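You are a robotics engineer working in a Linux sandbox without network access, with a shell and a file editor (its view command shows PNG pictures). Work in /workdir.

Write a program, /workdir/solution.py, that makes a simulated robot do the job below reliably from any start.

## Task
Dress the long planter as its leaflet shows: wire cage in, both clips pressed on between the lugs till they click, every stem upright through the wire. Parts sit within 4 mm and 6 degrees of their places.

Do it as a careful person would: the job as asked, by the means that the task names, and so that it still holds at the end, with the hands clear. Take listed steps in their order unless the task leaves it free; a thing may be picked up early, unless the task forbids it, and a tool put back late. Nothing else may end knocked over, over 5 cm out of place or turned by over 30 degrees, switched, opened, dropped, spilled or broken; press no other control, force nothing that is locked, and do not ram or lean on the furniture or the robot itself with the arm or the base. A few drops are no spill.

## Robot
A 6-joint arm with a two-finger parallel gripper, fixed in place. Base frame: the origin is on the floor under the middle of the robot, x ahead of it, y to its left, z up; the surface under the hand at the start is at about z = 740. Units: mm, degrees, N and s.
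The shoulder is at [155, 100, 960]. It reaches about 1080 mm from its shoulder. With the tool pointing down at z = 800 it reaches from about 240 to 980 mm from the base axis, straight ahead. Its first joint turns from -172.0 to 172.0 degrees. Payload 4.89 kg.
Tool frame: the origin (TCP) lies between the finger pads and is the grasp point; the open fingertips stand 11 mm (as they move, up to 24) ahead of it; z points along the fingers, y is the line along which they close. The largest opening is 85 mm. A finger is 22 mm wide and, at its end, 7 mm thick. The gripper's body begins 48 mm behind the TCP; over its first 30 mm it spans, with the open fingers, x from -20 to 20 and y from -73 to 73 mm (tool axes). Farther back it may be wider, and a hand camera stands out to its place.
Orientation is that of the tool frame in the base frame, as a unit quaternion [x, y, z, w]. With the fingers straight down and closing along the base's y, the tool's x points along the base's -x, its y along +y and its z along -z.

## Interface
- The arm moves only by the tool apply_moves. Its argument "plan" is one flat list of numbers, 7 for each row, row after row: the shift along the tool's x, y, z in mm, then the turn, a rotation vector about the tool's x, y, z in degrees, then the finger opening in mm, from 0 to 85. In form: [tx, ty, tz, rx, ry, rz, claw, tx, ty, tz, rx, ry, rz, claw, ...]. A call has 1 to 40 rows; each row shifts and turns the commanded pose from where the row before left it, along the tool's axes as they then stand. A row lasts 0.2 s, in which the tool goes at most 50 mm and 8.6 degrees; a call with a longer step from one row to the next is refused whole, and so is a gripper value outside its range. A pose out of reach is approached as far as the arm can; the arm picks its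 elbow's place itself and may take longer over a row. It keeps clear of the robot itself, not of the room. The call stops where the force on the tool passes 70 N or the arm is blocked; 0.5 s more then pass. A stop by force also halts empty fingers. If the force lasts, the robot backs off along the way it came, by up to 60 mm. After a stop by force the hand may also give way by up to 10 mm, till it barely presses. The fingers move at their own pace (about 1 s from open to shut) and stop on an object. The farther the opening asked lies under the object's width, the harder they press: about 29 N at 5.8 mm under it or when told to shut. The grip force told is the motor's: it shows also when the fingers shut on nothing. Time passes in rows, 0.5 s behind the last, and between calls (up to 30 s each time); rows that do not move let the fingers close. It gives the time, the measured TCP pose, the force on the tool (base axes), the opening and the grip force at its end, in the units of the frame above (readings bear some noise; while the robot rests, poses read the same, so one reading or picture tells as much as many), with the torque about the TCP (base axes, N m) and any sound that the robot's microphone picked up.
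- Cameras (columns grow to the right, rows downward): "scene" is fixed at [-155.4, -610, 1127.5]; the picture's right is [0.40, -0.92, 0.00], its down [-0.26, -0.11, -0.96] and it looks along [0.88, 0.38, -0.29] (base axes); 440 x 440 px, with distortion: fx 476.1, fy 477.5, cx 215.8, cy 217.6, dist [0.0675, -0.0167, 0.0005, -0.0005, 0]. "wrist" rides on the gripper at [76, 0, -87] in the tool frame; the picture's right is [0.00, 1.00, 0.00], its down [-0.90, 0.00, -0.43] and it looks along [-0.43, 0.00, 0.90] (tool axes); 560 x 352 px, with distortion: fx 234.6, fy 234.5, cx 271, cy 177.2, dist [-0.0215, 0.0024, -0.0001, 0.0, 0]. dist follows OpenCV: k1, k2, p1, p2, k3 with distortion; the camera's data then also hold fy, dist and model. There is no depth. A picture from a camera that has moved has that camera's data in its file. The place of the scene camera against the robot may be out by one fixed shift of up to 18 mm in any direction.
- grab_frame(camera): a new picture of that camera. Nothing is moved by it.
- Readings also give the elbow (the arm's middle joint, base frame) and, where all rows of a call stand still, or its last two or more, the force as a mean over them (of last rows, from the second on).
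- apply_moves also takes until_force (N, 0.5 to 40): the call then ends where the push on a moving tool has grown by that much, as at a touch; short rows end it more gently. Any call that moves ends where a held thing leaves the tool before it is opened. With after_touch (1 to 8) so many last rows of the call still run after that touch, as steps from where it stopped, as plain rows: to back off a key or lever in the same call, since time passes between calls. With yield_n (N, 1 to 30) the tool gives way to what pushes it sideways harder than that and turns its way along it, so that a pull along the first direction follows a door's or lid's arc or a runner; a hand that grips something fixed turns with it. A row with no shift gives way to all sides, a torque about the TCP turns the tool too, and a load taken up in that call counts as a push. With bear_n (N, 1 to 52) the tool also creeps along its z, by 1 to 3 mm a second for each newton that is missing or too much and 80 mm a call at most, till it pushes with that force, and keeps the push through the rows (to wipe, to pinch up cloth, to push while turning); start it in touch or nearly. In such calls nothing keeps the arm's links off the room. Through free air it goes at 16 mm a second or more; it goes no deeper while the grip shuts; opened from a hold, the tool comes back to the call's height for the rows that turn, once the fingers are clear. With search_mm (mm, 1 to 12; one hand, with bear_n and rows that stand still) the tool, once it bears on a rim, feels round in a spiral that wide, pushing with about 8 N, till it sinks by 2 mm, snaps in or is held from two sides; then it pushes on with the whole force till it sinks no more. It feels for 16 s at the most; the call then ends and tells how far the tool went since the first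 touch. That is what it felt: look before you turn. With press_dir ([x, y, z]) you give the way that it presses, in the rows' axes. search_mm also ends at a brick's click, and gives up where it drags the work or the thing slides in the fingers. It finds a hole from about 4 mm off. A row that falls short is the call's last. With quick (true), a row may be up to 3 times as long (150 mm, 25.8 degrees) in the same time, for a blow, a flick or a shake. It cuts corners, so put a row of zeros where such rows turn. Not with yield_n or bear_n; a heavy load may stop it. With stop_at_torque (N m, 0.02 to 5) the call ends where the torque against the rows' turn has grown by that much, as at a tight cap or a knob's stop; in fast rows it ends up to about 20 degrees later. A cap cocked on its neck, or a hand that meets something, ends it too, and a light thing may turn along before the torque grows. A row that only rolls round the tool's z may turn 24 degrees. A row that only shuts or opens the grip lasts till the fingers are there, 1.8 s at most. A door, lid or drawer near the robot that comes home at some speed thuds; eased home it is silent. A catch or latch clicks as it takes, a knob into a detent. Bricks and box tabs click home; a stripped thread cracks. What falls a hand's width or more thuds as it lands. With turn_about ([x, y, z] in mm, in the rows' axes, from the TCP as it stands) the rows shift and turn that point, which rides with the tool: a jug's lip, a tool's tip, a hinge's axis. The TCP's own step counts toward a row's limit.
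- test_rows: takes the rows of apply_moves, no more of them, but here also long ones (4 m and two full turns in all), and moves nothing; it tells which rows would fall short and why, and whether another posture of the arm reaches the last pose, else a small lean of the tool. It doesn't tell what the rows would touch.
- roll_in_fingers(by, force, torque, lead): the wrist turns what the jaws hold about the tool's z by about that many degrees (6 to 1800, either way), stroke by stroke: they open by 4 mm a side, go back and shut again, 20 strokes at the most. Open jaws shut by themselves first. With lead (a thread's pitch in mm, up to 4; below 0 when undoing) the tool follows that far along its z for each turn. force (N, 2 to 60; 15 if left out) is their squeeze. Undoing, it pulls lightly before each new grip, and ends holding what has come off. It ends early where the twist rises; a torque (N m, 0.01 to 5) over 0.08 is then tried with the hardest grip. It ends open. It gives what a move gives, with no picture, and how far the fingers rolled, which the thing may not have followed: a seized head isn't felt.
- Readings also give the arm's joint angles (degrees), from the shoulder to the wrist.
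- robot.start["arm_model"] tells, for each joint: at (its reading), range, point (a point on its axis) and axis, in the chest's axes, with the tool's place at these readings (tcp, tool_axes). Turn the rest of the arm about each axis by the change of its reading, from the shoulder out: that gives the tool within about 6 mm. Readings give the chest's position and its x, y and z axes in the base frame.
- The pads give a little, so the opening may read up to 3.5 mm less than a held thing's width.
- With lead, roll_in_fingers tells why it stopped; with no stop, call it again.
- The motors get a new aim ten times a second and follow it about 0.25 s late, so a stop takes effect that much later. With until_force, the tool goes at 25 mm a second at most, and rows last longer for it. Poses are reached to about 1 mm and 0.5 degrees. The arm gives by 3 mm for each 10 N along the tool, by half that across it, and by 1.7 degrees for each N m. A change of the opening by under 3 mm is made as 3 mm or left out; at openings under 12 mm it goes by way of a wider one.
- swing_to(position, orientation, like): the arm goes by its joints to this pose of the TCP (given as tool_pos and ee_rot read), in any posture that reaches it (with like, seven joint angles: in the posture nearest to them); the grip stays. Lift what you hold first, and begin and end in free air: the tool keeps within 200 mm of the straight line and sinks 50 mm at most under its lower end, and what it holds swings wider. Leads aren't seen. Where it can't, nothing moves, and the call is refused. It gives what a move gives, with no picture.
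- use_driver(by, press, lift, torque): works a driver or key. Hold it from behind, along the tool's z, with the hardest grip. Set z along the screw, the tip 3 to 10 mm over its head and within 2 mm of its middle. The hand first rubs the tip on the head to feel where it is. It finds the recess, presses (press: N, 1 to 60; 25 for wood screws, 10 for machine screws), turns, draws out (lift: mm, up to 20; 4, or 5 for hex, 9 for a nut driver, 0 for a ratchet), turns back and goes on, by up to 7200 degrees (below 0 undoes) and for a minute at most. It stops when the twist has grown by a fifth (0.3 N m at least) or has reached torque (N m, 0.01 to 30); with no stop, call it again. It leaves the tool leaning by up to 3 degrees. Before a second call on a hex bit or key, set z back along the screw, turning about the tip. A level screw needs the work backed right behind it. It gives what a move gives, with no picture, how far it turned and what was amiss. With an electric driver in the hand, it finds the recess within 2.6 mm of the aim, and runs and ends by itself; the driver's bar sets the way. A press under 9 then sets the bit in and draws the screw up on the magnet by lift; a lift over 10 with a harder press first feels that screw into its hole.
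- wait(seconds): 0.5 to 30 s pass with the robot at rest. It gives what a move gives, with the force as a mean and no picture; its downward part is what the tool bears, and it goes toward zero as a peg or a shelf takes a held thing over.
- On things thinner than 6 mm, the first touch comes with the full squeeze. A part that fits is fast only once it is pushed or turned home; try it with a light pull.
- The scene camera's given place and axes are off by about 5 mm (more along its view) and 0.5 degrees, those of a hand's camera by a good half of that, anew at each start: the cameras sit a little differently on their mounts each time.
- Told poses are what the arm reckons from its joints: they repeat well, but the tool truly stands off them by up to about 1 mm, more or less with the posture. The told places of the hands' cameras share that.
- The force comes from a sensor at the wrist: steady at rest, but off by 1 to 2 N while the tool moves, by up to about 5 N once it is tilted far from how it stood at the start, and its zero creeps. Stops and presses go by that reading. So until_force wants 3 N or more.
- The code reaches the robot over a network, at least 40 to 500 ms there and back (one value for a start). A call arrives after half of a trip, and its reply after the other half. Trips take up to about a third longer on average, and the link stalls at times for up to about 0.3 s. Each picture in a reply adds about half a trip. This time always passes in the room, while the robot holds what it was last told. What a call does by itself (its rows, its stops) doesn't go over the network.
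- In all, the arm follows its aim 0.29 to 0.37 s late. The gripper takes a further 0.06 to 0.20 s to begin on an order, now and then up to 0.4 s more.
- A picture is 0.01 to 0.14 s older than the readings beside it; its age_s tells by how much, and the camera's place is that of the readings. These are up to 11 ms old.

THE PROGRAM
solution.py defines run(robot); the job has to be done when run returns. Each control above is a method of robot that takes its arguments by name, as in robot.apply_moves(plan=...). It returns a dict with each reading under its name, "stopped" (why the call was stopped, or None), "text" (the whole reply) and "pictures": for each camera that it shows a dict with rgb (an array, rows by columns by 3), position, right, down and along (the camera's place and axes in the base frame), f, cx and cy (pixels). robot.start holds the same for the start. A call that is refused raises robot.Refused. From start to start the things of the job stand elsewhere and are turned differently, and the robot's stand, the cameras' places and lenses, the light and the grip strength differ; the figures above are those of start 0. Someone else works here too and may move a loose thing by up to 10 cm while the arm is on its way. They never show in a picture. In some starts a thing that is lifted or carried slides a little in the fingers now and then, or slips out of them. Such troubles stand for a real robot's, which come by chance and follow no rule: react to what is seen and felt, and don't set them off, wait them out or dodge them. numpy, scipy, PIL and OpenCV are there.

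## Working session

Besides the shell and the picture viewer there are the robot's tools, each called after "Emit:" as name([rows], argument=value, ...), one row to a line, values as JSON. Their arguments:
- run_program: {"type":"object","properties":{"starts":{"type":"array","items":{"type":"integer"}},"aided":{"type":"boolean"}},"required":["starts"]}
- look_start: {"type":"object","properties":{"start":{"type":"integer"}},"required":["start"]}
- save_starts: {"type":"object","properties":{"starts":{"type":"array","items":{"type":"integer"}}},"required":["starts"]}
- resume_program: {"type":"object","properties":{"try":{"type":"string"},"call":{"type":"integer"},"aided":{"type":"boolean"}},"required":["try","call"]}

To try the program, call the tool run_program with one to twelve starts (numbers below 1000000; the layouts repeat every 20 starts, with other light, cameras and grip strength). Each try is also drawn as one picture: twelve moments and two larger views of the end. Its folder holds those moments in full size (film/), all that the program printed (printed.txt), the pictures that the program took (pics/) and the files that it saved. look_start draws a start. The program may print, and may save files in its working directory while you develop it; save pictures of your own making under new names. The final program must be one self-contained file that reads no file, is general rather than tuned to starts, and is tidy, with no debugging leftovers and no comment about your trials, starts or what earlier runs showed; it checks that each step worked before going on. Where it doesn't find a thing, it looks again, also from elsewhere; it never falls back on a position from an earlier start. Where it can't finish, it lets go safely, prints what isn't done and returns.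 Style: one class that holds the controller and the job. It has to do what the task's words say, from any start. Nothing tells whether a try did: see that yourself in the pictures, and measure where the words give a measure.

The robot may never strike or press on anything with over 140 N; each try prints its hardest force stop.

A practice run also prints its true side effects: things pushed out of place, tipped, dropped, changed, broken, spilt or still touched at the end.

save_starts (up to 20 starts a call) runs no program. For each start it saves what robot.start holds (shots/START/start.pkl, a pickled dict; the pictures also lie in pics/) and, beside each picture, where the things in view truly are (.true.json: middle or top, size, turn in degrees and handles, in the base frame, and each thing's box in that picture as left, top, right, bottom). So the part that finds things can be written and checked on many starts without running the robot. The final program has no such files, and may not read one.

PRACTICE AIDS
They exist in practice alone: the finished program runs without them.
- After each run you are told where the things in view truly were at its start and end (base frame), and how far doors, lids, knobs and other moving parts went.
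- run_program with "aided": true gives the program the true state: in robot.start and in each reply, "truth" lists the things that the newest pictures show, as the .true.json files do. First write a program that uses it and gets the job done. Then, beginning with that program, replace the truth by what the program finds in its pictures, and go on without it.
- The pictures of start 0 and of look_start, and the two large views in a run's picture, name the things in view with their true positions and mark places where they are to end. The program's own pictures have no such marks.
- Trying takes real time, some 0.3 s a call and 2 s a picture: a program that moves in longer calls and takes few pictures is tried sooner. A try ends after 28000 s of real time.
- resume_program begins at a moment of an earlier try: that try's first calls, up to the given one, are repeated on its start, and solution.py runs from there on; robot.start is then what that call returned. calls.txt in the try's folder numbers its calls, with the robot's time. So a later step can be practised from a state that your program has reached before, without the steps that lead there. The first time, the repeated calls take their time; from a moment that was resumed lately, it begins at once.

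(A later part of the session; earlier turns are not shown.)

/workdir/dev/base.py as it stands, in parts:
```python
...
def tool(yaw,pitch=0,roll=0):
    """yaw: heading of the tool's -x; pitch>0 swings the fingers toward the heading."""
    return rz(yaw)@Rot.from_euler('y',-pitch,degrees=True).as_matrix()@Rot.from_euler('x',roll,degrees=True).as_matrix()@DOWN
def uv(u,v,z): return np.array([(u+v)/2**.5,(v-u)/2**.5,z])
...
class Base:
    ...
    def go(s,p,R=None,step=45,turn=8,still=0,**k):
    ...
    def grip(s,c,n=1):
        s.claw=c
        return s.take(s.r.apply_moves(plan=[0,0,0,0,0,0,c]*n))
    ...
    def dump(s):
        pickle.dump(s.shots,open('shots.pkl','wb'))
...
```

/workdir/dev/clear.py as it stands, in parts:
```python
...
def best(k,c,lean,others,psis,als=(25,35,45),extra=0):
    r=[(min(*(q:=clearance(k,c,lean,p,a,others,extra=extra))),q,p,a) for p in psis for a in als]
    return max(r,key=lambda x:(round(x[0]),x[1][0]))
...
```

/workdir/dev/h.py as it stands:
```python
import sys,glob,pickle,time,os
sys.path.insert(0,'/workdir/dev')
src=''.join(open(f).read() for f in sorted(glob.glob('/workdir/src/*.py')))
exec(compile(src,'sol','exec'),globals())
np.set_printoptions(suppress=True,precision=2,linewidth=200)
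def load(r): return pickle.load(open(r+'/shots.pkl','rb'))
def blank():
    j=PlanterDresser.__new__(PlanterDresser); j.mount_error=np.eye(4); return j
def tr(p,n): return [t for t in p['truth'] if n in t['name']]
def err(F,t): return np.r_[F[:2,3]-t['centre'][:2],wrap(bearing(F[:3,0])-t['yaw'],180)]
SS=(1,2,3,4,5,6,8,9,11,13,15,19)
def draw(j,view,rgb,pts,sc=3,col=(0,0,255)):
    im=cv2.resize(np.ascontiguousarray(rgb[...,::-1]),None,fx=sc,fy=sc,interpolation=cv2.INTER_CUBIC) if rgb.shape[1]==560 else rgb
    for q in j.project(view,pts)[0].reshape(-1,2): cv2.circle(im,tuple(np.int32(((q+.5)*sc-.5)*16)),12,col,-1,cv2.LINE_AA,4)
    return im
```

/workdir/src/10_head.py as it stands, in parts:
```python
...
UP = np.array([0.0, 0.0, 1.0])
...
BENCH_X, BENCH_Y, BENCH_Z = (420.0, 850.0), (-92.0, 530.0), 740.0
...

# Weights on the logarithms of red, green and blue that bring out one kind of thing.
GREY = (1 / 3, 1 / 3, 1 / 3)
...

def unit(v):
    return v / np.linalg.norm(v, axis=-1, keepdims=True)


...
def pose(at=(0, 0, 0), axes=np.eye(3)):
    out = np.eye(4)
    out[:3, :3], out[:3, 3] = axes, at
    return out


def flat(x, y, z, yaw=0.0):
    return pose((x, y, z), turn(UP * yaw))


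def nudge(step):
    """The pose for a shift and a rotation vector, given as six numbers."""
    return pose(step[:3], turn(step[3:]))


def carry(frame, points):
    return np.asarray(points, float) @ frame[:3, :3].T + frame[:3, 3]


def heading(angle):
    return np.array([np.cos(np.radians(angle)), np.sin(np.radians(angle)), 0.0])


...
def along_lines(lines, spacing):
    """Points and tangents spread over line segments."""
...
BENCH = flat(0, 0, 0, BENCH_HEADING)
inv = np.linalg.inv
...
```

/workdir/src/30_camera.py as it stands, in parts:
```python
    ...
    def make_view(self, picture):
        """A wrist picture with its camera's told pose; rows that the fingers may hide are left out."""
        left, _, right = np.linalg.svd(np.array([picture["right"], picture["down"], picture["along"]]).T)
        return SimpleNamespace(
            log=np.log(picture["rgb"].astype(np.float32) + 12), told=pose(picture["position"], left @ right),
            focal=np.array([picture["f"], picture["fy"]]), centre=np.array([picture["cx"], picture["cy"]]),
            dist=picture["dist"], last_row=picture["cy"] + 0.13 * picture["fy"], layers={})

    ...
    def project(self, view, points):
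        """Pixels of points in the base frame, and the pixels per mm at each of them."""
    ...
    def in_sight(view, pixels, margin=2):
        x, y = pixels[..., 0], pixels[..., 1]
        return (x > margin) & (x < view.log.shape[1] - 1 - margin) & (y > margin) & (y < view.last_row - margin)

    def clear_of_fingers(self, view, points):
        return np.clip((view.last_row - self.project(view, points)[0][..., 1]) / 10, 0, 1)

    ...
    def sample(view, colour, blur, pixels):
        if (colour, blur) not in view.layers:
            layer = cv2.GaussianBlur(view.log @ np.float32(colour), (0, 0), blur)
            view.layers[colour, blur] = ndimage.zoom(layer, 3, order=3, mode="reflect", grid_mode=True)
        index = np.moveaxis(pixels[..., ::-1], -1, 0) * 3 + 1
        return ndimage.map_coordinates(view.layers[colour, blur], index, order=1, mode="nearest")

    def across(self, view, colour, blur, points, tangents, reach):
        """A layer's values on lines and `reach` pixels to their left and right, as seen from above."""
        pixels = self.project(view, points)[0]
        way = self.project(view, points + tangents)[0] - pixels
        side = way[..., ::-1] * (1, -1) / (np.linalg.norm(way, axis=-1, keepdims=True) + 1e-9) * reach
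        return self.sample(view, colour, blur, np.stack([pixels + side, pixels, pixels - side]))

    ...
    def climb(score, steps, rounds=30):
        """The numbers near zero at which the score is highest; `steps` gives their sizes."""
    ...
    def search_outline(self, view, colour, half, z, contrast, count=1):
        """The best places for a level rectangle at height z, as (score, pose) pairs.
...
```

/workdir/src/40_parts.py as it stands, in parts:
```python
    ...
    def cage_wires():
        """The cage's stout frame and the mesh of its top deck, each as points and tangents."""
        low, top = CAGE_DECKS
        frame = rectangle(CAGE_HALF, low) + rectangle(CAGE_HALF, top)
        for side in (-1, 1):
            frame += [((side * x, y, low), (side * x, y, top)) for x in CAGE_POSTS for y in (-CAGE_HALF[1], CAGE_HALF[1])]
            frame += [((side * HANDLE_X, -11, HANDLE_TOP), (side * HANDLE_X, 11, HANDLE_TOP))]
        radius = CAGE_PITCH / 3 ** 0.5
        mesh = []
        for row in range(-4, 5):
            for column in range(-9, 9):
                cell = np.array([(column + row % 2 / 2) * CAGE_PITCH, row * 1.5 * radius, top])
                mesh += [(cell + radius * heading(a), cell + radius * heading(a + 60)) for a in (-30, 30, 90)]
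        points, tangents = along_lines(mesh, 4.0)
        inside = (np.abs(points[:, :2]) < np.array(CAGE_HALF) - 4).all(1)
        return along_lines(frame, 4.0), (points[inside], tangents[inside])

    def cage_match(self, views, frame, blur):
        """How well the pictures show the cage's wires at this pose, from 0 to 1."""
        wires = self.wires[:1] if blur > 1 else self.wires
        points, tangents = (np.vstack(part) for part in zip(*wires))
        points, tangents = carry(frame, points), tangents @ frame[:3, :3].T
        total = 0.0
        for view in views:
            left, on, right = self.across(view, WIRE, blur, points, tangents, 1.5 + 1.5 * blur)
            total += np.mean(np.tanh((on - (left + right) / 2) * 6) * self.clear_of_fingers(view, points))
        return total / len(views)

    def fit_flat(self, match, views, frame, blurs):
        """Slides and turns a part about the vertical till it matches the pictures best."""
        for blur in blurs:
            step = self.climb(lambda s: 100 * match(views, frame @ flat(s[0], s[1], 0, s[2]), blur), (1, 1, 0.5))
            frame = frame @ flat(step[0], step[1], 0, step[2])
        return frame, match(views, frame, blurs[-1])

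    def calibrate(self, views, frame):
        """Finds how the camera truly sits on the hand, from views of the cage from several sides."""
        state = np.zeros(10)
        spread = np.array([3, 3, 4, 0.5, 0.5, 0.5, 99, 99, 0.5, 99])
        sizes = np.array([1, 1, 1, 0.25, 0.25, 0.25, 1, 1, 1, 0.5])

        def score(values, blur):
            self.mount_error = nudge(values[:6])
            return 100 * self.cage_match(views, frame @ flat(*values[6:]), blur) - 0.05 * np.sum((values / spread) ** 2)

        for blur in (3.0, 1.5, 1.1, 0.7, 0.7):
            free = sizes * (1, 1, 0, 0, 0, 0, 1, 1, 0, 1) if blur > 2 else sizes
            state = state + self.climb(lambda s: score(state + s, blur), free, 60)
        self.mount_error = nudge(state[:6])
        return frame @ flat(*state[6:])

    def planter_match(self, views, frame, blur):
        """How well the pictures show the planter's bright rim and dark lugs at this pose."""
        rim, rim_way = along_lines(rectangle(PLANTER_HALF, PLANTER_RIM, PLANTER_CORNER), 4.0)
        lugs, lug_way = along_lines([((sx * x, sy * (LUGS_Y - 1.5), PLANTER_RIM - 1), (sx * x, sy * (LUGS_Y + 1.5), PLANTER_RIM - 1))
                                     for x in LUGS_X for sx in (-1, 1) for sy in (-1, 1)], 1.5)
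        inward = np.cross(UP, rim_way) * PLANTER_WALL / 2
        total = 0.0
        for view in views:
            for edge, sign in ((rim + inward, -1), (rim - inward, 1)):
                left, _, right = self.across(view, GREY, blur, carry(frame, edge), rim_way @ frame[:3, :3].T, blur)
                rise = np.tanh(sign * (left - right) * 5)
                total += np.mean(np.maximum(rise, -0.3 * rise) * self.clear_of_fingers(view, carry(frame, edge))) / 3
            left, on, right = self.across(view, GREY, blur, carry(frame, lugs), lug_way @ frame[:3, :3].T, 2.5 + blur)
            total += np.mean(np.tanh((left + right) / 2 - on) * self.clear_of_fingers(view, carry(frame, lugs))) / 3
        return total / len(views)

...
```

```bash
cd /workdir; python3 - <<'E'
s=open('/workdir/src/40_parts.py').read()
a=s.index("    def cage_match"); b=s.index("    def planter_match")
s=s[:a]+'''    def cage_match(self, views, frame, blur):
        """How well the pictures show the cage's wires at this pose, from 0 to 1."""
        points, tangents = carry(frame, self.wires[0]), self.wires[1] @ frame[:3, :3].T
        total = 0.0
        for view in views:
            left, on, right = self.across(view, WIRE, blur, points, tangents, 1.5 + 1.5 * blur)
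            total += np.mean(np.tanh((on - (left + right) / 2) * 6) * self.clear_of_fingers(view, points))
        return total / len(views)

    def fit_flat(self, match, views, frame, reach=0, swing=0):
        """Slides and turns a part about the vertical till it matches the pictures best.

        With `reach` and `swing`, all places that many mm and degrees round the given one are tried first.
        """
        shifts = np.arange(-reach, reach + 1, 2)
        trials = [frame @ flat(x, y, 0, yaw) for x in shifts for y in shifts for yaw in np.arange(-swing, swing + 1, 1.5)]
        frame = max(trials, key=lambda trial: match(views, trial, 1.2))
        for blur in (1.2, 0.7):
            step = self.climb(lambda s: 100 * match(views, frame @ flat(s[0], s[1], 0, s[2]), blur), (1, 1, 0.5))
            frame = frame @ flat(step[0], step[1], 0, step[2])
        return frame, match(views, frame, 0.7)

    def calibrate(self, views, frame):
        """Finds how the camera truly sits on the hand, from views of the cage from several sides."""
        self.mount_error = np.eye(4)
        frame = self.fit_flat(self.cage_match, views[:1], frame, 10, 3)[0]
        rows, places = [], []
        for view in views:
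            place = self.fit_flat(self.cage_match, [view], frame, 16)[0][:3, 3]
            ray = place + UP * CAGE_DECKS[1] - view.told[:3, 3]
            shift = view.told[:3, :3] - np.outer(ray / ray[2], view.told[2, :3])
            rows.append(np.c_[-shift[:2], np.eye(2)])
            places.append(place[:2])
        guess = np.linalg.lstsq(np.vstack(rows + [0.2 * np.eye(3, 5)]), np.r_[np.ravel(places), 0, 0, 0], rcond=None)[0]
        frame = pose((*guess[3:], BENCH_Z), frame[:3, :3])
        state = np.r_[guess[:3], np.zeros(7)]
        spread = np.array([3, 3, 4, 0.5, 0.5, 0.5, 99, 99, 0.5, 99])

        def score(values, blur):
            self.mount_error = nudge(values[:6])
            return 100 * self.cage_match(views, frame @ flat(*values[6:]), blur) - 0.05 * np.sum((values / spread) ** 2)

        for blur in (1.2, 0.7):
            state = state + self.climb(lambda s: score(state + s, blur), (1, 1, 1, 0.25, 0.25, 0.25, 1, 1, 1, 0.5), 60)
        self.mount_error = nudge(state[:6])
        return frame @ flat(*state[6:])

'''+s[b:]
s=s.replace('"""The cage\'s stout frame and the mesh of its top deck, each as points and tangents."""','"""The cage\'s stout frame and the mesh of its top deck, as points and tangents."""')
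s=s.replace("        return along_lines(frame, 4.0), (points[inside], tangents[inside])","        return [np.vstack([stout, fine[inside]]) for stout, fine in zip(along_lines(frame, 4.0), (points, tangents))]")
open('/workdir/src/40_parts.py','w').write(s)
E
cat > dev/t3.py <<'E'
exec(open('/workdir/dev/h.py').read())
out={}
for s in SS:
    S=load(f'runs/011_start{s}'); j=blank(); j.wires=j.cage_wires(); V=[j.make_view(x) for x in S[:10]]; t=time.time()
    c=j.search_outline(V[0],WIRE,CAGE_HALF,814,lambda i,m,o:np.tanh((m-o)/.1),1)[0][1]
    c=j.calibrate(V[1:6],c); t=time.time()-t
    M=j.mount_error; out[s]=(M,c)
    per=[j.fit_flat(j.cage_match,[v],c) for v in V[:6]]
    p=j.search_outline(V[0],GREY,PLANTER_HALF,827,lambda i,m,o:np.tanh((m-np.maximum(i,o))/.3)+np.tanh((m-np.minimum(i,o))/.3),1)[0][1]
    p,m=j.fit_flat(j.planter_match,V[6:7],p,6,1.5); p2,m=j.fit_flat(j.planter_match,V[6:],p)
    print(s,'%.1f'%t,M[:3,3],err(c,tr(S[0],'cage')[0]),'z %.1f'%c[2,3],np.array([np.linalg.norm((p[0]-c)[:3,3]) for p in per]),err(p,tr(S[0],'planter')[0]),err(p2,tr(S[0],'planter')[0]))
pickle.dump(out,open('dev/cal.pkl','wb'))
E
python3 dev/t3.py
```

```text
1 3.6 [-1.74  1.36 -2.33] [-0.87 -1.34 -0.42] z 739.7 [0.67 0.15 0.07 0.09 0.17 0.11] [ 0.1  -1.24 -0.22] [-0.02 -1.12 -0.18]
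2 3.9 [-0.67 -0.29 -0.78] [-0.17  0.33 -0.74] z 739.7 [0.18 0.14 0.19 0.19 0.13 0.12] [0.4  1.34 0.  ] [ 0.37  1.45 -0.01]
3 3.6 [0.27 0.23 1.5 ] [-0.42 -0.68 -0.2 ] z 739.8 [0.48 0.07 0.14 0.08 0.06 0.12] [-0.17  0.12  0.63] [-0.45  0.17  0.64]
4 3.8 [ 2.7  -0.1  -1.37] [-0.19 -0.87  0.19] z 739.8 [0.52 0.09 0.08 0.13 0.07 0.1 ] [0.84 0.28 0.23] [0.78 0.36 0.17]
5 3.9 [ 0.83 -0.1   2.99] [ 0.48 -0.27 -0.27] z 740.2 [0.84 0.2  0.17 0.12 0.17 0.23] [ 1.17  1.31 -0.55] [ 1.09  1.46 -0.6 ]
6 3.6 [ 1.01  0.02 -0.49] [-0.16 -0.36 -0.55] z 740.0 [0.84 0.09 0.08 0.17 0.14 0.08] [ 0.63  0.49 -0.54] [ 0.48  0.39 -0.56]
8 3.9 [-3.3  -1.47 -8.72] [ 0.72 -0.64 -0.31] z 739.8 [0.7  0.14 0.15 0.12 0.11 0.11] [0.99 0.55 0.05] [0.92 0.51 0.08]
9 3.6 [3.57 2.32 4.48] [ 0.73 -0.67  0.54] z 740.2 [0.17 0.23 0.15 0.06 0.06 0.26] [ 0.66 -0.75  0.2 ] [ 0.69 -0.66  0.17]
11 3.3 [0.43 3.67 0.94] [ 0.88 -0.15  0.03] z 740.1 [0.44 0.06 0.08 0.08 0.16 0.13] [ 1.08  0.26 -0.05] [ 1.13  0.51 -0.05]
13 3.6 [ 0.7  -0.27  1.37] [ 0.21  0.26 -0.23] z 739.4 [0.48 0.11 0.18 0.07 0.08 0.23] [1.33 0.76 0.03] [0.94 0.81 0.09]
15 3.8 [ 1.79  0.8  -1.35] [ 1.13 -0.22  0.19] z 740.1 [0.44 0.16 0.08 0.09 0.12 0.14] [2.04 1.1  0.4 ] [1.98 1.19 0.4 ]
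19 3.9 [ 1.65 -2.63  0.56] [-0.07  0.52 -0.13] z 740.1 [0.62 0.04 0.05 0.08 0.07 0.1 ] [ 0.47  0.85 -0.08] [ 0.57  0.78 -0.11]
```

```bash
cd /workdir; cat > dev/t5.py <<'E'
exec(open('/workdir/dev/h.py').read())
cal=pickle.load(open('dev/cal.pkl','rb')); R=[]
for s in SS:
    S=load(f'runs/011_start{s}'); j=blank(); j.wires=j.cage_wires(); V=[j.make_view(x) for x in S[:10]]; j.mount_error,c=cal[s]; t=tr(S[0],'planter')[0]
    F=flat(*t['centre'][:2],740,t['yaw']); ce=err(c,tr(S[0],'cage')[0])[:2]; F[:2,3]+=ce
    def lug(views,frame,blur):
        lugs, lug_way = along_lines([((sx * x, sy * (LUGS_Y - 1), PLANTER_RIM - 1), (sx * x, sy * (LUGS_Y + 1.5), PLANTER_RIM - 1))
                                     for x in LUGS_X for sx in (-1, 1) for sy in (-1, 1)], 1.)
        tt=0
        for view in views:
            left, on, right = j.across(view, GREY, blur, carry(frame, lugs), lug_way @ frame[:3, :3].T, 2.5 + blur)
            tt += np.mean(np.tanh((left + right) / 2 - on) * j.clear_of_fingers(view, carry(frame, lugs))) / 3
        return tt/len(views)
    r=[]
    for m in (j.planter_match,lug,lambda v,f,b:j.planter_match(v,f,b)-lug(v,f,b)):
        for vs in (V[6:8],V[8:10]):
            r.append(j.climb(lambda q:100*m(vs,F@flat(q[0],0,0),.7),(1,))[0])
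    R.append(r)
print(np.array(R),np.mean(R,0))
E
python3 dev/t5.py
```

```text
[[-0.75 -0.63 -0.91 -0.79 -0.46 -0.26]
 [-1.14 -1.28 -1.47 -1.33 -0.73 -1.05]
 [-0.61 -0.59 -0.8  -0.66 -0.22 -0.19]
 [-1.51 -1.33 -1.69 -1.39 -1.03 -1.22]
 [-1.42 -1.57 -1.54 -1.47 -1.22 -1.74]
 [-0.78 -0.81 -1.   -0.81 -0.33 -0.82]
 [-1.07 -1.02 -1.24 -1.1  -0.7  -0.79]
 [ 0.07  0.02  0.02  0.02  0.16  0.01]
 [-0.67 -0.64 -0.83 -0.61 -0.31 -1.44]
 [-0.96 -0.76 -1.01 -0.86 -0.83  0.  ]
 [-1.64 -1.51 -2.   -1.89 -1.01 -1.15]
 [-0.58 -0.68 -0.75 -0.79 -0.1  -0.42]] [-0.92 -0.9  -1.1  -0.97 -0.56 -0.76]
```

```bash
cd /workdir; python3 - <<'E'
s=open('/workdir/src/10_head.py').read()
a=s.index("# Weights on the log"); b=s.index("def unit")
s=s[:a]+'''# A stem's head is given by its radius at some heights over the foot.
HEADS = {
    "dahlia": ((170, 8), (171, 22), (176, 25.5), (186, 23), (195, 16), (200, 5)),
    "orange": ((156, 4), (159, 12), (164, 20.5), (167, 20), (176, 10)),
    "sprig": ((140, 5), (143, 14), (150, 18), (175, 16), (190, 10), (200, 3)),
    "white": ((128, 5), (131, 14), (137, 20.5), (143, 18), (147, 10)),
    "red": ((110, 4), (114, 11), (123, 20.5), (131, 18), (136, 10)),
}
STEM_RADIUS, STAND_FLOOR, STAND_TOP = 2.5, 5.0, 46.0

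# Layers of a picture that bring out one kind of thing, from the logarithms of red, green and blue.
LAYERS = {
    "grey": lambda r, g, b: (r + g + b) / 3,
    "warm": lambda r, g, b: 1.5 * r - 0.8 * b,
    "red": lambda r, g, b: r,
    "wire": lambda r, g, b: g - r,
    "yellow": lambda r, g, b: g - b,
    "shaft": lambda r, g, b: np.maximum(g - 0.6 * r - 0.4 * b - 1.2 * np.maximum(b - r, 0), 0),
}


'''+s[b:]
open('/workdir/src/10_head.py','w').write(s)
s=open('/workdir/src/30_camera.py').read()
s=s.replace("cv2.GaussianBlur(view.log @ np.float32(colour), (0, 0), blur)","cv2.GaussianBlur(LAYERS[colour](*np.moveaxis(view.log, 2, 0)), (0, 0), blur)")
s=s.replace("ndimage.zoom(layer, 3, order=3, mode=\"reflect\", grid_mode=True)","cv2.resize(layer, None, fx=3, fy=3, interpolation=cv2.INTER_CUBIC)")
s=s.replace("colour","layer").replace("            layer = cv2.Gauss","            smooth = cv2.Gauss").replace("cv2.resize(layer,","cv2.resize(smooth,")
open('/workdir/src/30_camera.py','w').write(s)
s=open('/workdir/src/40_parts.py').read()
s=s.replace("WIRE,",'"wire",').replace("GREY,",'"grey",').replace("RED,",'"red",')
open('/workdir/src/40_parts.py','w').write(s)
E
cat > src/50_stems.py <<'E'
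    # ------------------------------------------------------------------ finding stems

    def shaft_rating(self, view, points, tangent, blur):
        """How much the picture looks like the middle of a shaft at these points, from 0 to 1."""
        pixels, scale = self.project(view, points)
        left, on, right = self.across(view, "shaft", blur, points, tangent, scale * (STEM_RADIUS + 1) + blur)
        rating = np.tanh(np.maximum(on - (left + right) / 2 - 0.3 * np.abs(left - right), 0) * 3)
        return rating * self.in_sight(view, pixels)

    def fit_shaft(self, views, stem, low, high, blurs=(2.0, 1.0)):
        """Shifts and tilts a standing stem till its shaft matches between two heights over the foot."""
        heights = np.arange(low, high, 2.0)[:, None] * UP
        middle = pose(UP * (low + high) / 2)

        def moved(s):
            return stem @ middle @ nudge([s[0], s[1], 0, s[2], s[3], 0]) @ inv(middle)

        def ratings(trial, blur):
            return [self.shaft_rating(view, carry(trial, heights), trial[:3, 2], blur).mean() for view in views]

        for blur in blurs:
            stem = moved(self.climb(lambda s: 100 * np.mean(ratings(moved(s), blur)) - 0.01 * s @ s, (1, 1, 1.5, 1.5)))
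        return stem, np.array(ratings(stem, blurs[-1]))

    def shaft_candidates(self, views, middle, reach):
        """Places round `middle` where all pictures show an upright shaft over the stand's top."""
        cell = 2.0
        grid = np.mgrid[-reach:reach:cell, -reach:reach:cell].transpose(1, 2, 0) + middle[:2]
        votes = np.zeros((len(views),) + grid.shape[:2])
        for vote, view in zip(votes, views):
            for height in range(50, 110, 6):
                points = np.dstack([grid, np.full(vote.shape, BENCH_Z + STAND_FLOOR + height)])
                vote += self.shaft_rating(view, points, UP, 1.5) / 10
        score = np.sqrt(votes).mean(0) ** 2
        peaks = (score == ndimage.maximum_filter(score, 7)) & (score > 0.06)
        return [flat(*place, BENCH_Z + STAND_FLOOR) for place in grid[peaks][np.argsort(-score[peaks])][:25]]

    def head_colour(self, view, stem, kind):
        """Redness, yellowness and brightness of the picture where this kind of head would be."""
        (low, _), (high, _) = HEADS[kind][0], HEADS[kind][-1]
        spots = [(0, 0, 0)] + [radius * heading(a) for radius in (5, 10) for a in range(0, 360, 45)]
        pixels = self.project(view, carry(stem, np.array(spots) + UP * (low + high) / 2))[0]
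        if not self.in_sight(view, pixels).all():
            return None
        return np.array([self.sample(view, layer, 1.0, pixels) for layer in ("wire", "yellow", "grey")]).T * (-1, 1, 1)

E
cat > dev/t9.py <<'E'
exec(open('/workdir/dev/h.py').read())
cal=pickle.load(open('dev/cal.pkl','rb')); C={k:[] for k in HEADS}; E=[]
for s in SS:
  S=load(f'runs/011_start{s}'); j=blank(); j.mount_error,c=cal[s]
  for i0,mid in ((10,(630,455,0)),(15,(660,-5,0))):
    V=[j.make_view(S[i0+k]) for k in range(4)]; t=time.time()
    T=[x for x in S[i0+2]['truth'] if any(k in x['name'] for k in HEADS)]
    VV=[V[0],V[1],V[3]]
    cs=j.shaft_candidates(VV,carry(BENCH,mid),200); good=[];bad=[]
    for c0 in cs:
        st,r=j.fit_shaft(VV,c0,46,108)
        for x in T:
            k=[k for k in HEADS if k in x['name']][0]; cen=carry(st,UP*HEADS[k][-1][0]/2)
            if np.linalg.norm(cen[:2]-x['centre'][:2])<5:
                tilt=np.degrees(np.arccos(st[2,2])); good.append((np.sqrt(r).mean()**2,np.sort(r)[1])); E.append([*(cen[:2]-x['centre'][:2]),tilt,list(HEADS).index(k)])
                for v in V:
                    h=j.head_colour(v,st,k)
                    if h is not None: C[k].append(np.median(h,0)-[0,0,np.median(v.log[:200])])
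                break
        else: bad.append(np.sqrt(r).mean()**2)
    print(s,i0,'%.1f'%(time.time()-t),len(good),np.sort([g[0] for g in good])[:3],len(bad),np.sort(bad)[::-1][:3])
E=np.array(E)
for i,k in enumerate(HEADS): print(k,np.percentile(C[k],[2,50,98],axis=0).T.ravel(),'|',E[E[:,3]==i,:3].mean(0),E[E[:,3]==i,:3].std(0))
E
python3 dev/t9.py
```

```text
1 10 1.3 7 [0.12 0.25 0.32] 3 [0.08 0.08 0.08]
1 15 1.3 6 [0.15 0.35 0.36] 7 [0.15 0.12 0.11]
2 10 1.1 7 [0.12 0.34 0.35] 3 [0.14 0.12 0.09]
2 15 1.9 7 [0.19 0.37 0.45] 18 [0.17 0.15 0.15]
3 10 1.2 7 [0.14 0.19 0.32] 5 [0.11 0.1  0.09]
3 15 1.3 6 [0.16 0.37 0.38] 9 [0.13 0.11 0.11]
4 10 1.6 7 [0.21 0.36 0.37] 9 [0.16 0.12 0.11]
4 15 1.7 6 [0.19 0.35 0.42] 15 [0.15 0.14 0.13]
5 10 1.0 7 [0.31 0.32 0.37] 2 [0.15 0.08]
5 15 1.3 7 [0.15 0.35 0.39] 8 [0.14 0.12 0.12]
6 10 1.2 7 [0.22 0.29 0.38] 6 [0.12 0.12 0.1 ]
6 15 1.7 5 [0.38 0.44 0.44] 14 [0.13 0.13 0.11]
8 10 1.1 7 [0.12 0.24 0.28] 3 [0.09 0.08 0.07]
8 15 1.3 6 [0.17 0.29 0.3 ] 8 [0.14 0.12 0.11]
9 10 1.2 7 [0.14 0.17 0.3 ] 5 [0.1  0.09 0.08]
9 15 1.2 6 [0.19 0.32 0.34] 8 [0.13 0.11 0.11]
11 10 1.3 6 [0.25 0.33 0.33] 8 [0.14 0.11 0.11]
11 15 1.1 6 [0.15 0.24 0.35] 6 [0.12 0.09 0.09]
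13 10 1.5 7 [0.1  0.3  0.36] 11 [0.18 0.1  0.1 ]
13 15 1.6 7 [0.16 0.25 0.37] 12 [0.16 0.11 0.1 ]
15 10 2.3 9 [0.1  0.35 0.45] 16 [0.18 0.12 0.11]
15 15 2.7 8 [0.19 0.47 0.48] 17 [0.14 0.13 0.13]
19 10 1.3 6 [0.33 0.33 0.4 ] 5 [0.14 0.13 0.08]
19 15 1.2 6 [0.14 0.24 0.35] 7 [0.16 0.1  0.09]
dahlia [ 0.6   0.73  1.12 -0.03  0.05  0.11 -1.35 -0.14  0.32] | [ 0.01 -0.03  3.08] [0.65 0.72 0.38]
orange [ 0.83  1.1   1.33  0.1   0.26  0.48 -1.29 -0.73 -0.21] | [ 0.85 -0.28  3.29] [0.92 0.59 1.23]
sprig [-0.19 -0.12 -0.01  0.11  0.17  0.32 -1.11 -0.64 -0.16] | [-1.12  1.3   3.19] [1.03 0.83 1.42]
white [-0.02  0.03  0.13  0.04  0.1   0.2  -0.33  0.37  0.75] | [ 0.4  -0.11  2.94] [1.01 0.68 0.92]
red [ 1.06  1.21  1.37 -0.06  0.    0.09 -1.63 -1.   -0.46] | [0.34 0.07 3.04] [0.79 0.76 1.42]
```

```bash
cd /workdir; cat > dev/e4.py <<'E'
def run(robot):
    np.set_printoptions(suppress=True,precision=2,linewidth=200)
    b=Base(robot)
    b.go([b.p[0],b.p[1],1200])
    def rep(l):
        d=robot.grab_frame(camera='wrist'); p=d['pictures']['wrist']
        e=lambda P,R:(np.r_[P-b.pc,Rot.from_matrix(R@b.Rc.T).as_rotvec(degrees=True)])
        R2=Rot.from_quat(d['ee_rot']).as_matrix(); A=np.array([p['right'],p['down'],p['along']]).T
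        print(l,e(b.p,b.R),e(np.array(d['tool_pos']),R2),R2.T@(p['position']-d['tool_pos']),'%.2f'%np.degrees(np.arcsin((R2.T@A)[0,2])))
    b.go(uv(660,226,1000),tool(-45,45)); rep('long'); rep('again')
    for i in range(3): b.go(b.pc,still=2); rep('still')
    for i in range(4): b.go(b.pc+[0,0,-3],step=1); rep('down')
    for i in range(4): b.go(b.pc+[.4,0,0],step=1,still=2); rep('side')
    b.go(b.pc+[0,0,-40],step=10,still=3); rep('40')
    b.grip(20); rep('grip'); b.grip(0); rep('grip')
    b.go(uv(660,226,1000),tool(45,45),still=3); rep('turn')
    b.go(uv(700,0,1000),tool(-135,45),still=3); rep('turn')
    print(robot.test_rows(plan=[0,0,10,0,0,0,85])) 
    r=robot.test_rows(plan=[0,0,10,0,0,0,85,0,0,900,0,0,0,85]); print(r)
E
cat dev/base.py dev/e4.py > solution.py; python3 - <<'E'
import json,glob
for f in glob.glob('/workdir/shots/*/pics/*.true.json'):
    d=json.load(open(f)); d=d if isinstance(d,list) else d.get('things',d)
    for t in d:
        if 'stand' in t['name'] or 'leaf' in t['name']: print(f[15:18],{k:v for k,v in t.items() if k!='box'})
E
```

```text
(no output)
```

Emit:
run_program(starts=[7])

```text
start 7: the program crashed; ended at 5 s after 3 calls; force stops 0; side effects: none; picture: runs/012_start7/film.png
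truly, at the start (base frame, mm): long planter middle [650.0, -312.0, 783.0], turned -135.0 degrees; wire cage middle [522.0, -207.0, 790.0], turned -134.0 degrees; tall pink dahlia middle [744.0, -56.0, 845.0], turned -139.0 degrees; tall orange ranunculus middle [786.0, -104.0, 833.0], turned -139.0 degrees; tall orange ranunculus middle [476.0, -496.0, 833.0], turned -141.0 degrees; tall green sprig middle [830.0, -156.0, 845.0], turned -139.0 degrees; tall green sprig middle [518.0, -549.0, 845.0], turned -141.0 degrees; short white ranunculus middle [797.0, -209.0, 819.0], turned -139.0 degrees; short white ranunculus middle [577.0, -526.0, 819.0], turned -141.0 degrees; short white ranunculus middle [760.0, -165.0, 819.0], turned -139.0 degrees; short white ranunculus middle [541.0, -480.0, 819.0], turned -141.0 degrees; short red rose middle [722.0, -121.0, 813.0], turned -139.0 degrees; short red rose middle [505.0, -435.0, 813.0], turned -141.0 degrees; short red rose middle [684.0, -77.0, 813.0], turned -139.0 degrees; short red rose middle [468.0, -390.0, 813.0], turned -141.0 degrees; rim clip middle [640.0, 0.0, 756.0], turned -52.0 degrees
truly, at the end (base frame, mm): long planter middle [650.0, -312.0, 783.0], turned -135.0 degrees; wire cage middle [522.0, -207.0, 790.0], turned -134.0 degrees; tall pink dahlia middle [744.0, -56.0, 845.0], turned -139.0 degrees; tall orange ranunculus middle [786.0, -104.0, 833.0], turned -139.0 degrees; tall orange ranunculus middle [476.0, -496.0, 833.0], turned -141.0 degrees; tall green sprig middle [830.0, -156.0, 845.0], turned -139.0 degrees; tall green sprig middle [518.0, -549.0, 845.0], turned -141.0 degrees; short white ranunculus middle [797.0, -209.0, 819.0], turned -139.0 degrees; short white ranunculus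 middle [577.0, -526.0, 819.0], turned -141.0 degrees; short white ranunculus middle [760.0, -165.0, 819.0], turned -139.0 degrees; short white ranunculus middle [541.0, -480.0, 819.0], turned -141.0 degrees; short red rose middle [722.0, -121.0, 813.0], turned -139.0 degrees; short red rose middle [505.0, -435.0, 813.0], turned -141.0 degrees; short red rose middle [684.0, -77.0, 813.0], turned -139.0 degrees; short red rose middle [468.0, -390.0, 813.0], turned -141.0 degrees; rim clip middle [640.0, 0.0, 756.0], turned -52.0 degrees
Traceback (most recent call last):
  File "solution.py", line 65, in run
    b.go(uv(660,226,1000),tool(-45,45)); rep('long'); rep('again')
                                         ~~~^^^^^^^^
  File "solution.py", line 63, in rep
    R2=Rot.from_quat(d['ee_rot']).as_matrix(); A=np.array([p['right'],p['down'],p['along']]).T
                     ~^^^^^^^^^^
KeyError: 'ee_rot'
```

```bash
cd /workdir; sed -i "s/d=robot.grab_frame(camera='wrist'); p=d\['pictures'\]\['wrist'\]/g=robot.grab_frame(camera='wrist'); p=g['pictures']['wrist']; d=robot.wait(seconds=0.5); l=='long' and print(list(g))/" dev/e4.py; cat dev/base.py dev/e4.py > solution.py
```

```text
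(no output)
```

Emit:
run_program(starts=[7], aided=true)

```text
start 7: the program ran to its end; ended at 72 s after 56 calls; force stops 0; side effects: none; picture: runs/013_start7/film.png
truly, at the start (base frame, mm): long planter middle [650.0, -312.0, 783.0], turned -135.0 degrees; wire cage middle [522.0, -207.0, 790.0], turned -134.0 degrees; tall pink dahlia middle [744.0, -56.0, 845.0], turned -139.0 degrees; tall orange ranunculus middle [786.0, -104.0, 833.0], turned -139.0 degrees; tall orange ranunculus middle [476.0, -496.0, 833.0], turned -141.0 degrees; tall green sprig middle [830.0, -156.0, 845.0], turned -139.0 degrees; tall green sprig middle [518.0, -549.0, 845.0], turned -141.0 degrees; short white ranunculus middle [797.0, -209.0, 819.0], turned -139.0 degrees; short white ranunculus middle [577.0, -526.0, 819.0], turned -141.0 degrees; short white ranunculus middle [760.0, -165.0, 819.0], turned -139.0 degrees; short white ranunculus middle [541.0, -480.0, 819.0], turned -141.0 degrees; short red rose middle [722.0, -121.0, 813.0], turned -139.0 degrees; short red rose middle [505.0, -435.0, 813.0], turned -141.0 degrees; short red rose middle [684.0, -77.0, 813.0], turned -139.0 degrees; short red rose middle [468.0, -390.0, 813.0], turned -141.0 degrees; rim clip middle [640.0, 0.0, 756.0], turned -52.0 degrees
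truly, at the end (base frame, mm): long planter middle [650.0, -312.0, 783.0], turned -135.0 degrees; wire cage middle [522.0, -207.0, 790.0], turned -134.0 degrees; tall pink dahlia middle [744.0, -56.0, 845.0], turned -139.0 degrees; tall orange ranunculus middle [786.0, -104.0, 833.0], turned -139.0 degrees; tall orange ranunculus middle [476.0, -496.0, 833.0], turned -141.0 degrees; tall green sprig middle [830.0, -156.0, 845.0], turned -139.0 degrees; tall green sprig middle [518.0, -549.0, 845.0], turned -141.0 degrees; short white ranunculus middle [797.0, -209.0, 819.0], turned -139.0 degrees; short white ranunculus middle [577.0, -526.0, 819.0], turned -141.0 degrees; short white ranunculus middle [760.0, -165.0, 819.0], turned -139.0 degrees; short white ranunculus middle [541.0, -480.0, 819.0], turned -141.0 degrees; short red rose middle [722.0, -121.0, 813.0], turned -139.0 degrees; short red rose middle [505.0, -435.0, 813.0], turned -141.0 degrees; short red rose middle [684.0, -77.0, 813.0], turned -139.0 degrees; short red rose middle [468.0, -390.0, 813.0], turned -141.0 degrees; rim clip middle [640.0, 0.0, 756.0], turned -52.0 degrees
t by 109.0 mm and 0.0 degrees; no clear posture reaches the last pose from here)', 'truth': [{'name': 'long planter', 'centre': [650.0, -312.0, 783.0], 'size': [270.0, 130.0, 87.0], 'yaw': -135.0, 'tilt': 0, 'foot_top_z': [740.0, 827.0]}, {'name': 'wire cage', 'centre': [522.0, -207.0, 790.0], 'size': [246.0, 101.0, 100.0], 'yaw': -134.0, 'tilt': 0, 'foot_top_z': [740.0, 840.0]}, {'name': 'tall pink dahlia', 'centre': [744.0, -56.0, 845.0], 'size': [49.0, 47.0, 199.0], 'yaw': -139.0, 'tilt': 3, 'foot_top_z': [744.0, 946.0]}, {'name': 'tall orange ranunculus', 'centre': [786.0, -104.0, 833.0], 'size': [37.0, 39.0, 175.0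], 'yaw': -139.0, 'tilt': 3, 'foot_top_z': [745.0, 922.0]}, {'name': 'tall orange ranunculus', 'centre': [476.0, -496.0, 833.0], 'size': [37.0, 39.0, 175.0], 'yaw': -141.0, 'tilt': 3, 'foot_top_z': [745.0, 922.0]}, {'name': 'tall green sprig', 'centre': [830.0, -156.0, 845.0], 'size': [33.0, 32.0, 199.0], 'yaw': -139.0, 'tilt': 3, 'foot_top_z': [745.0, 946.0]}, {'name': 'tall green sprig', 'centre': [518.0, -549.0, 845.0], 'size': [33.0, 32.0, 199.0], 'yaw': -141.0, 'tilt': 3, 'foot_top_z': [745.0, 946.0]}, {'name': 'short white ranunculus', 'centre': [797.0, -209.0, 819.0], 'size': [35.0, 36.0, 145.0], 'yaw': -139.0, 'tilt': 3, 'foot_top_z': [745.0, 893.0]}, {'name': 'short white ranunculus', 'centre': [577.0, -526.0, 819.0], 'size': [35.0, 36.0, 145.0], 'yaw': -141.0, 'tilt': 3, 'foot_top_z': [745.0, 893.0]}, {'name': 'short white ranunculus', 'centre': [760.0, -165.0, 819.0], 'size': [35.0, 36.0, 145.0], 'yaw': -139.0, 'tilt': 3, 'foot_top_z': [745.0, 893.0]}, {'name': 'short white ranunculus', 'centre': [541.0, -480.0, 819.0], 'size': [35.0, 36.0, 145.0], 'yaw': -141.0, 'tilt': 3, 'foot_top_z': [745.0, 893.0]}, {'name': 'short red rose', 'centre': [722.0, -121.0, 813.0], 'size': [36.0, 36.0, 135.0], 'yaw': -139.0, 'tilt': 3, 'foot_top_z': [745.0, 882.0]}, {'name': 'short red rose', 'centre': [505.0, -435.0, 813.0], 'size': [36.0, 36.0, 135.0], 'yaw': -141.0, 'tilt': 3, 'foot_top_z': [745.0, 882.0]}, {'name': 'short red rose', 'centre': [684.0, -77.0, 813.0], 'size': [36.0, 36.0, 135.0], 'yaw': -139.0, 'tilt': 3, 'foot_top_z': [745.0, 882.0]}, {'name': 'short red rose', 'centre': [468.0, -390.0, 813.0], 'size': [36.0, 36.0, 135.0], 'yaw': -141.0, 'tilt': 3, 'foot_top_z': [745.0, 882.0]}, {'name': 'rim clip', 'centre': [640.0, 0.0, 756.0], 'size': [14.0, 131.0, 33.0],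 'yaw': -52.0, 'tilt': 0, 'foot_top_z': [740.0, 773.0]}], 'pictures': {}}
```

```bash
cd /workdir; cut -c1-330 runs/013_start7/printed.txt
```

```text
['stopped', 'text', 'taken', 'truth', 'pictures']
long [-0.8  -0.02  0.3   0.09  0.16  0.06] [-0.7   0.08  0.1  -0.14  0.14  0.  ] [ 75.91   0.32 -87.79] -25.45
again [-0.8  -0.02  0.3   0.09  0.16  0.06] [-0.7   0.08  0.1  -0.14  0.14  0.  ] [ 75.91   0.47 -87.79] -25.46
still [-0.7   0.08  0.1  -0.14  0.14  0.  ] [-0.7   0.08  0.1  -0.14  0.14  0.  ] [ 75.91   0.47 -87.79] -25.46
still [-0.7   0.08  0.1  -0.14  0.14  0.  ] [-0.7   0.08  0.1  -0.14  0.14  0.  ] [ 75.91   0.47 -87.79] -25.46
still [-0.7   0.08  0.1  -0.14  0.14  0.  ] [-0.7   0.08  0.1  -0.14  0.14  0.  ] [ 75.91   0.47 -87.79] -25.46
down [-0.6   0.08  0.1  -0.14  0.14  0.  ] [-0.6   0.08  0.1  -0.14  0.14  0.  ] [ 75.98   0.18 -87.72] -25.47
down [-0.5  -0.12  0.1  -0.14  0.14  0.  ] [-0.5  -0.12  0.2  -0.14  0.14  0.  ] [ 76.27   0.25 -87.73] -25.46
down [-0.7   0.08 -0.4   0.03  0.18 -0.07] [-0.7   0.08 -0.1  -0.14  0.14  0.  ] [ 75.95   0.47 -87.55] -25.46
down [-0.8   0.08 -0.2  -0.14  0.14  0.  ] [-0.8   0.08 -0.2  -0.14  0.14  0.  ] [ 76.02   0.32 -87.48] -25.46
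side [-0.1  -0.02 -0.2  -0.14  0.14  0.  ] [-0.1  -0.02 -0.2  -0.14  0.14  0.  ] [ 76.24   0.25 -87.56] -25.48
side [-0.5  -0.02 -0.2  -0.14  0.14  0.  ] [-0.5  -0.02 -0.2  -0.14  0.14  0.  ] [ 76.24   0.25 -87.56] -25.48
side [ 0.1  -0.22 -0.1  -0.14  0.14  0.  ] [ 0.1  -0.22 -0.1  -0.14  0.14  0.  ] [ 76.31   0.4  -87.49] -25.47
side [-0.3  -0.22 -0.1  -0.14  0.14  0.  ] [-0.3  -0.22 -0.1  -0.14  0.14  0.  ] [ 76.31   0.4  -87.49] -25.47
40 [-0.6   0.08 -0.3  -0.14  0.14  0.  ] [-0.6   0.08 -0.3  -0.14  0.14  0.  ] [ 75.96   0.39 -87.84] -25.47
grip [-0.6   0.08 -0.3  -0.14  0.14  0.  ] [-0.6   0.08 -0.3  -0.14  0.14  0.  ] [ 75.96   0.39 -87.84] -25.47
grip [-0.6   0.08 -0.3  -0.14  0.14  0.  ] [-0.6   0.08 -0.3  -0.14  0.14  0.  ] [ 75.96   0.39 -87.84] -25.47
turn [-0.1  -0.02  0.6   0.15 -0.08 -0.41] [-0.1  -0.02  0.6   0.19 -0.18 -0.42] [ 75.7    0.56 -87.06] -25.46
turn [-0.17  0.37  0.2  -0.1   0.03 -0.02] [-0.17  0.37  0.2  -0.1   0.03 -0.02] [ 76.03  -0.73 -87.35] -25.48
{'stopped': None, 'text': 'every row is in reach', 'every row is in reach': '', 'truth': [{'name': 'long planter', 'centre': [650.0, -312.0, 783.0], 'size': [270.0, 130.0, 87.0], 'yaw': -135.0, 'tilt': 0, 'foot_top_z': [740.0, 827.0]}, {'name': 'wire cage', 'centre': [522.0, -207.0, 790.0], 'size': [246.0, 101.0, 100.0], 'yaw': 
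{'stopped': None, 'text': 'would fall short: row 2 (row 2: joint 2 at its end (1 is at the shoulder); short by 109.0 mm and 0.0 degrees; no clear posture reaches the last pose from here)', 'would fall short': 'row 2 (row 2: joint 2 at its end (1 is at the shoulder); short by 109.0 mm and 0.0 degrees; no clear posture reaches the
```

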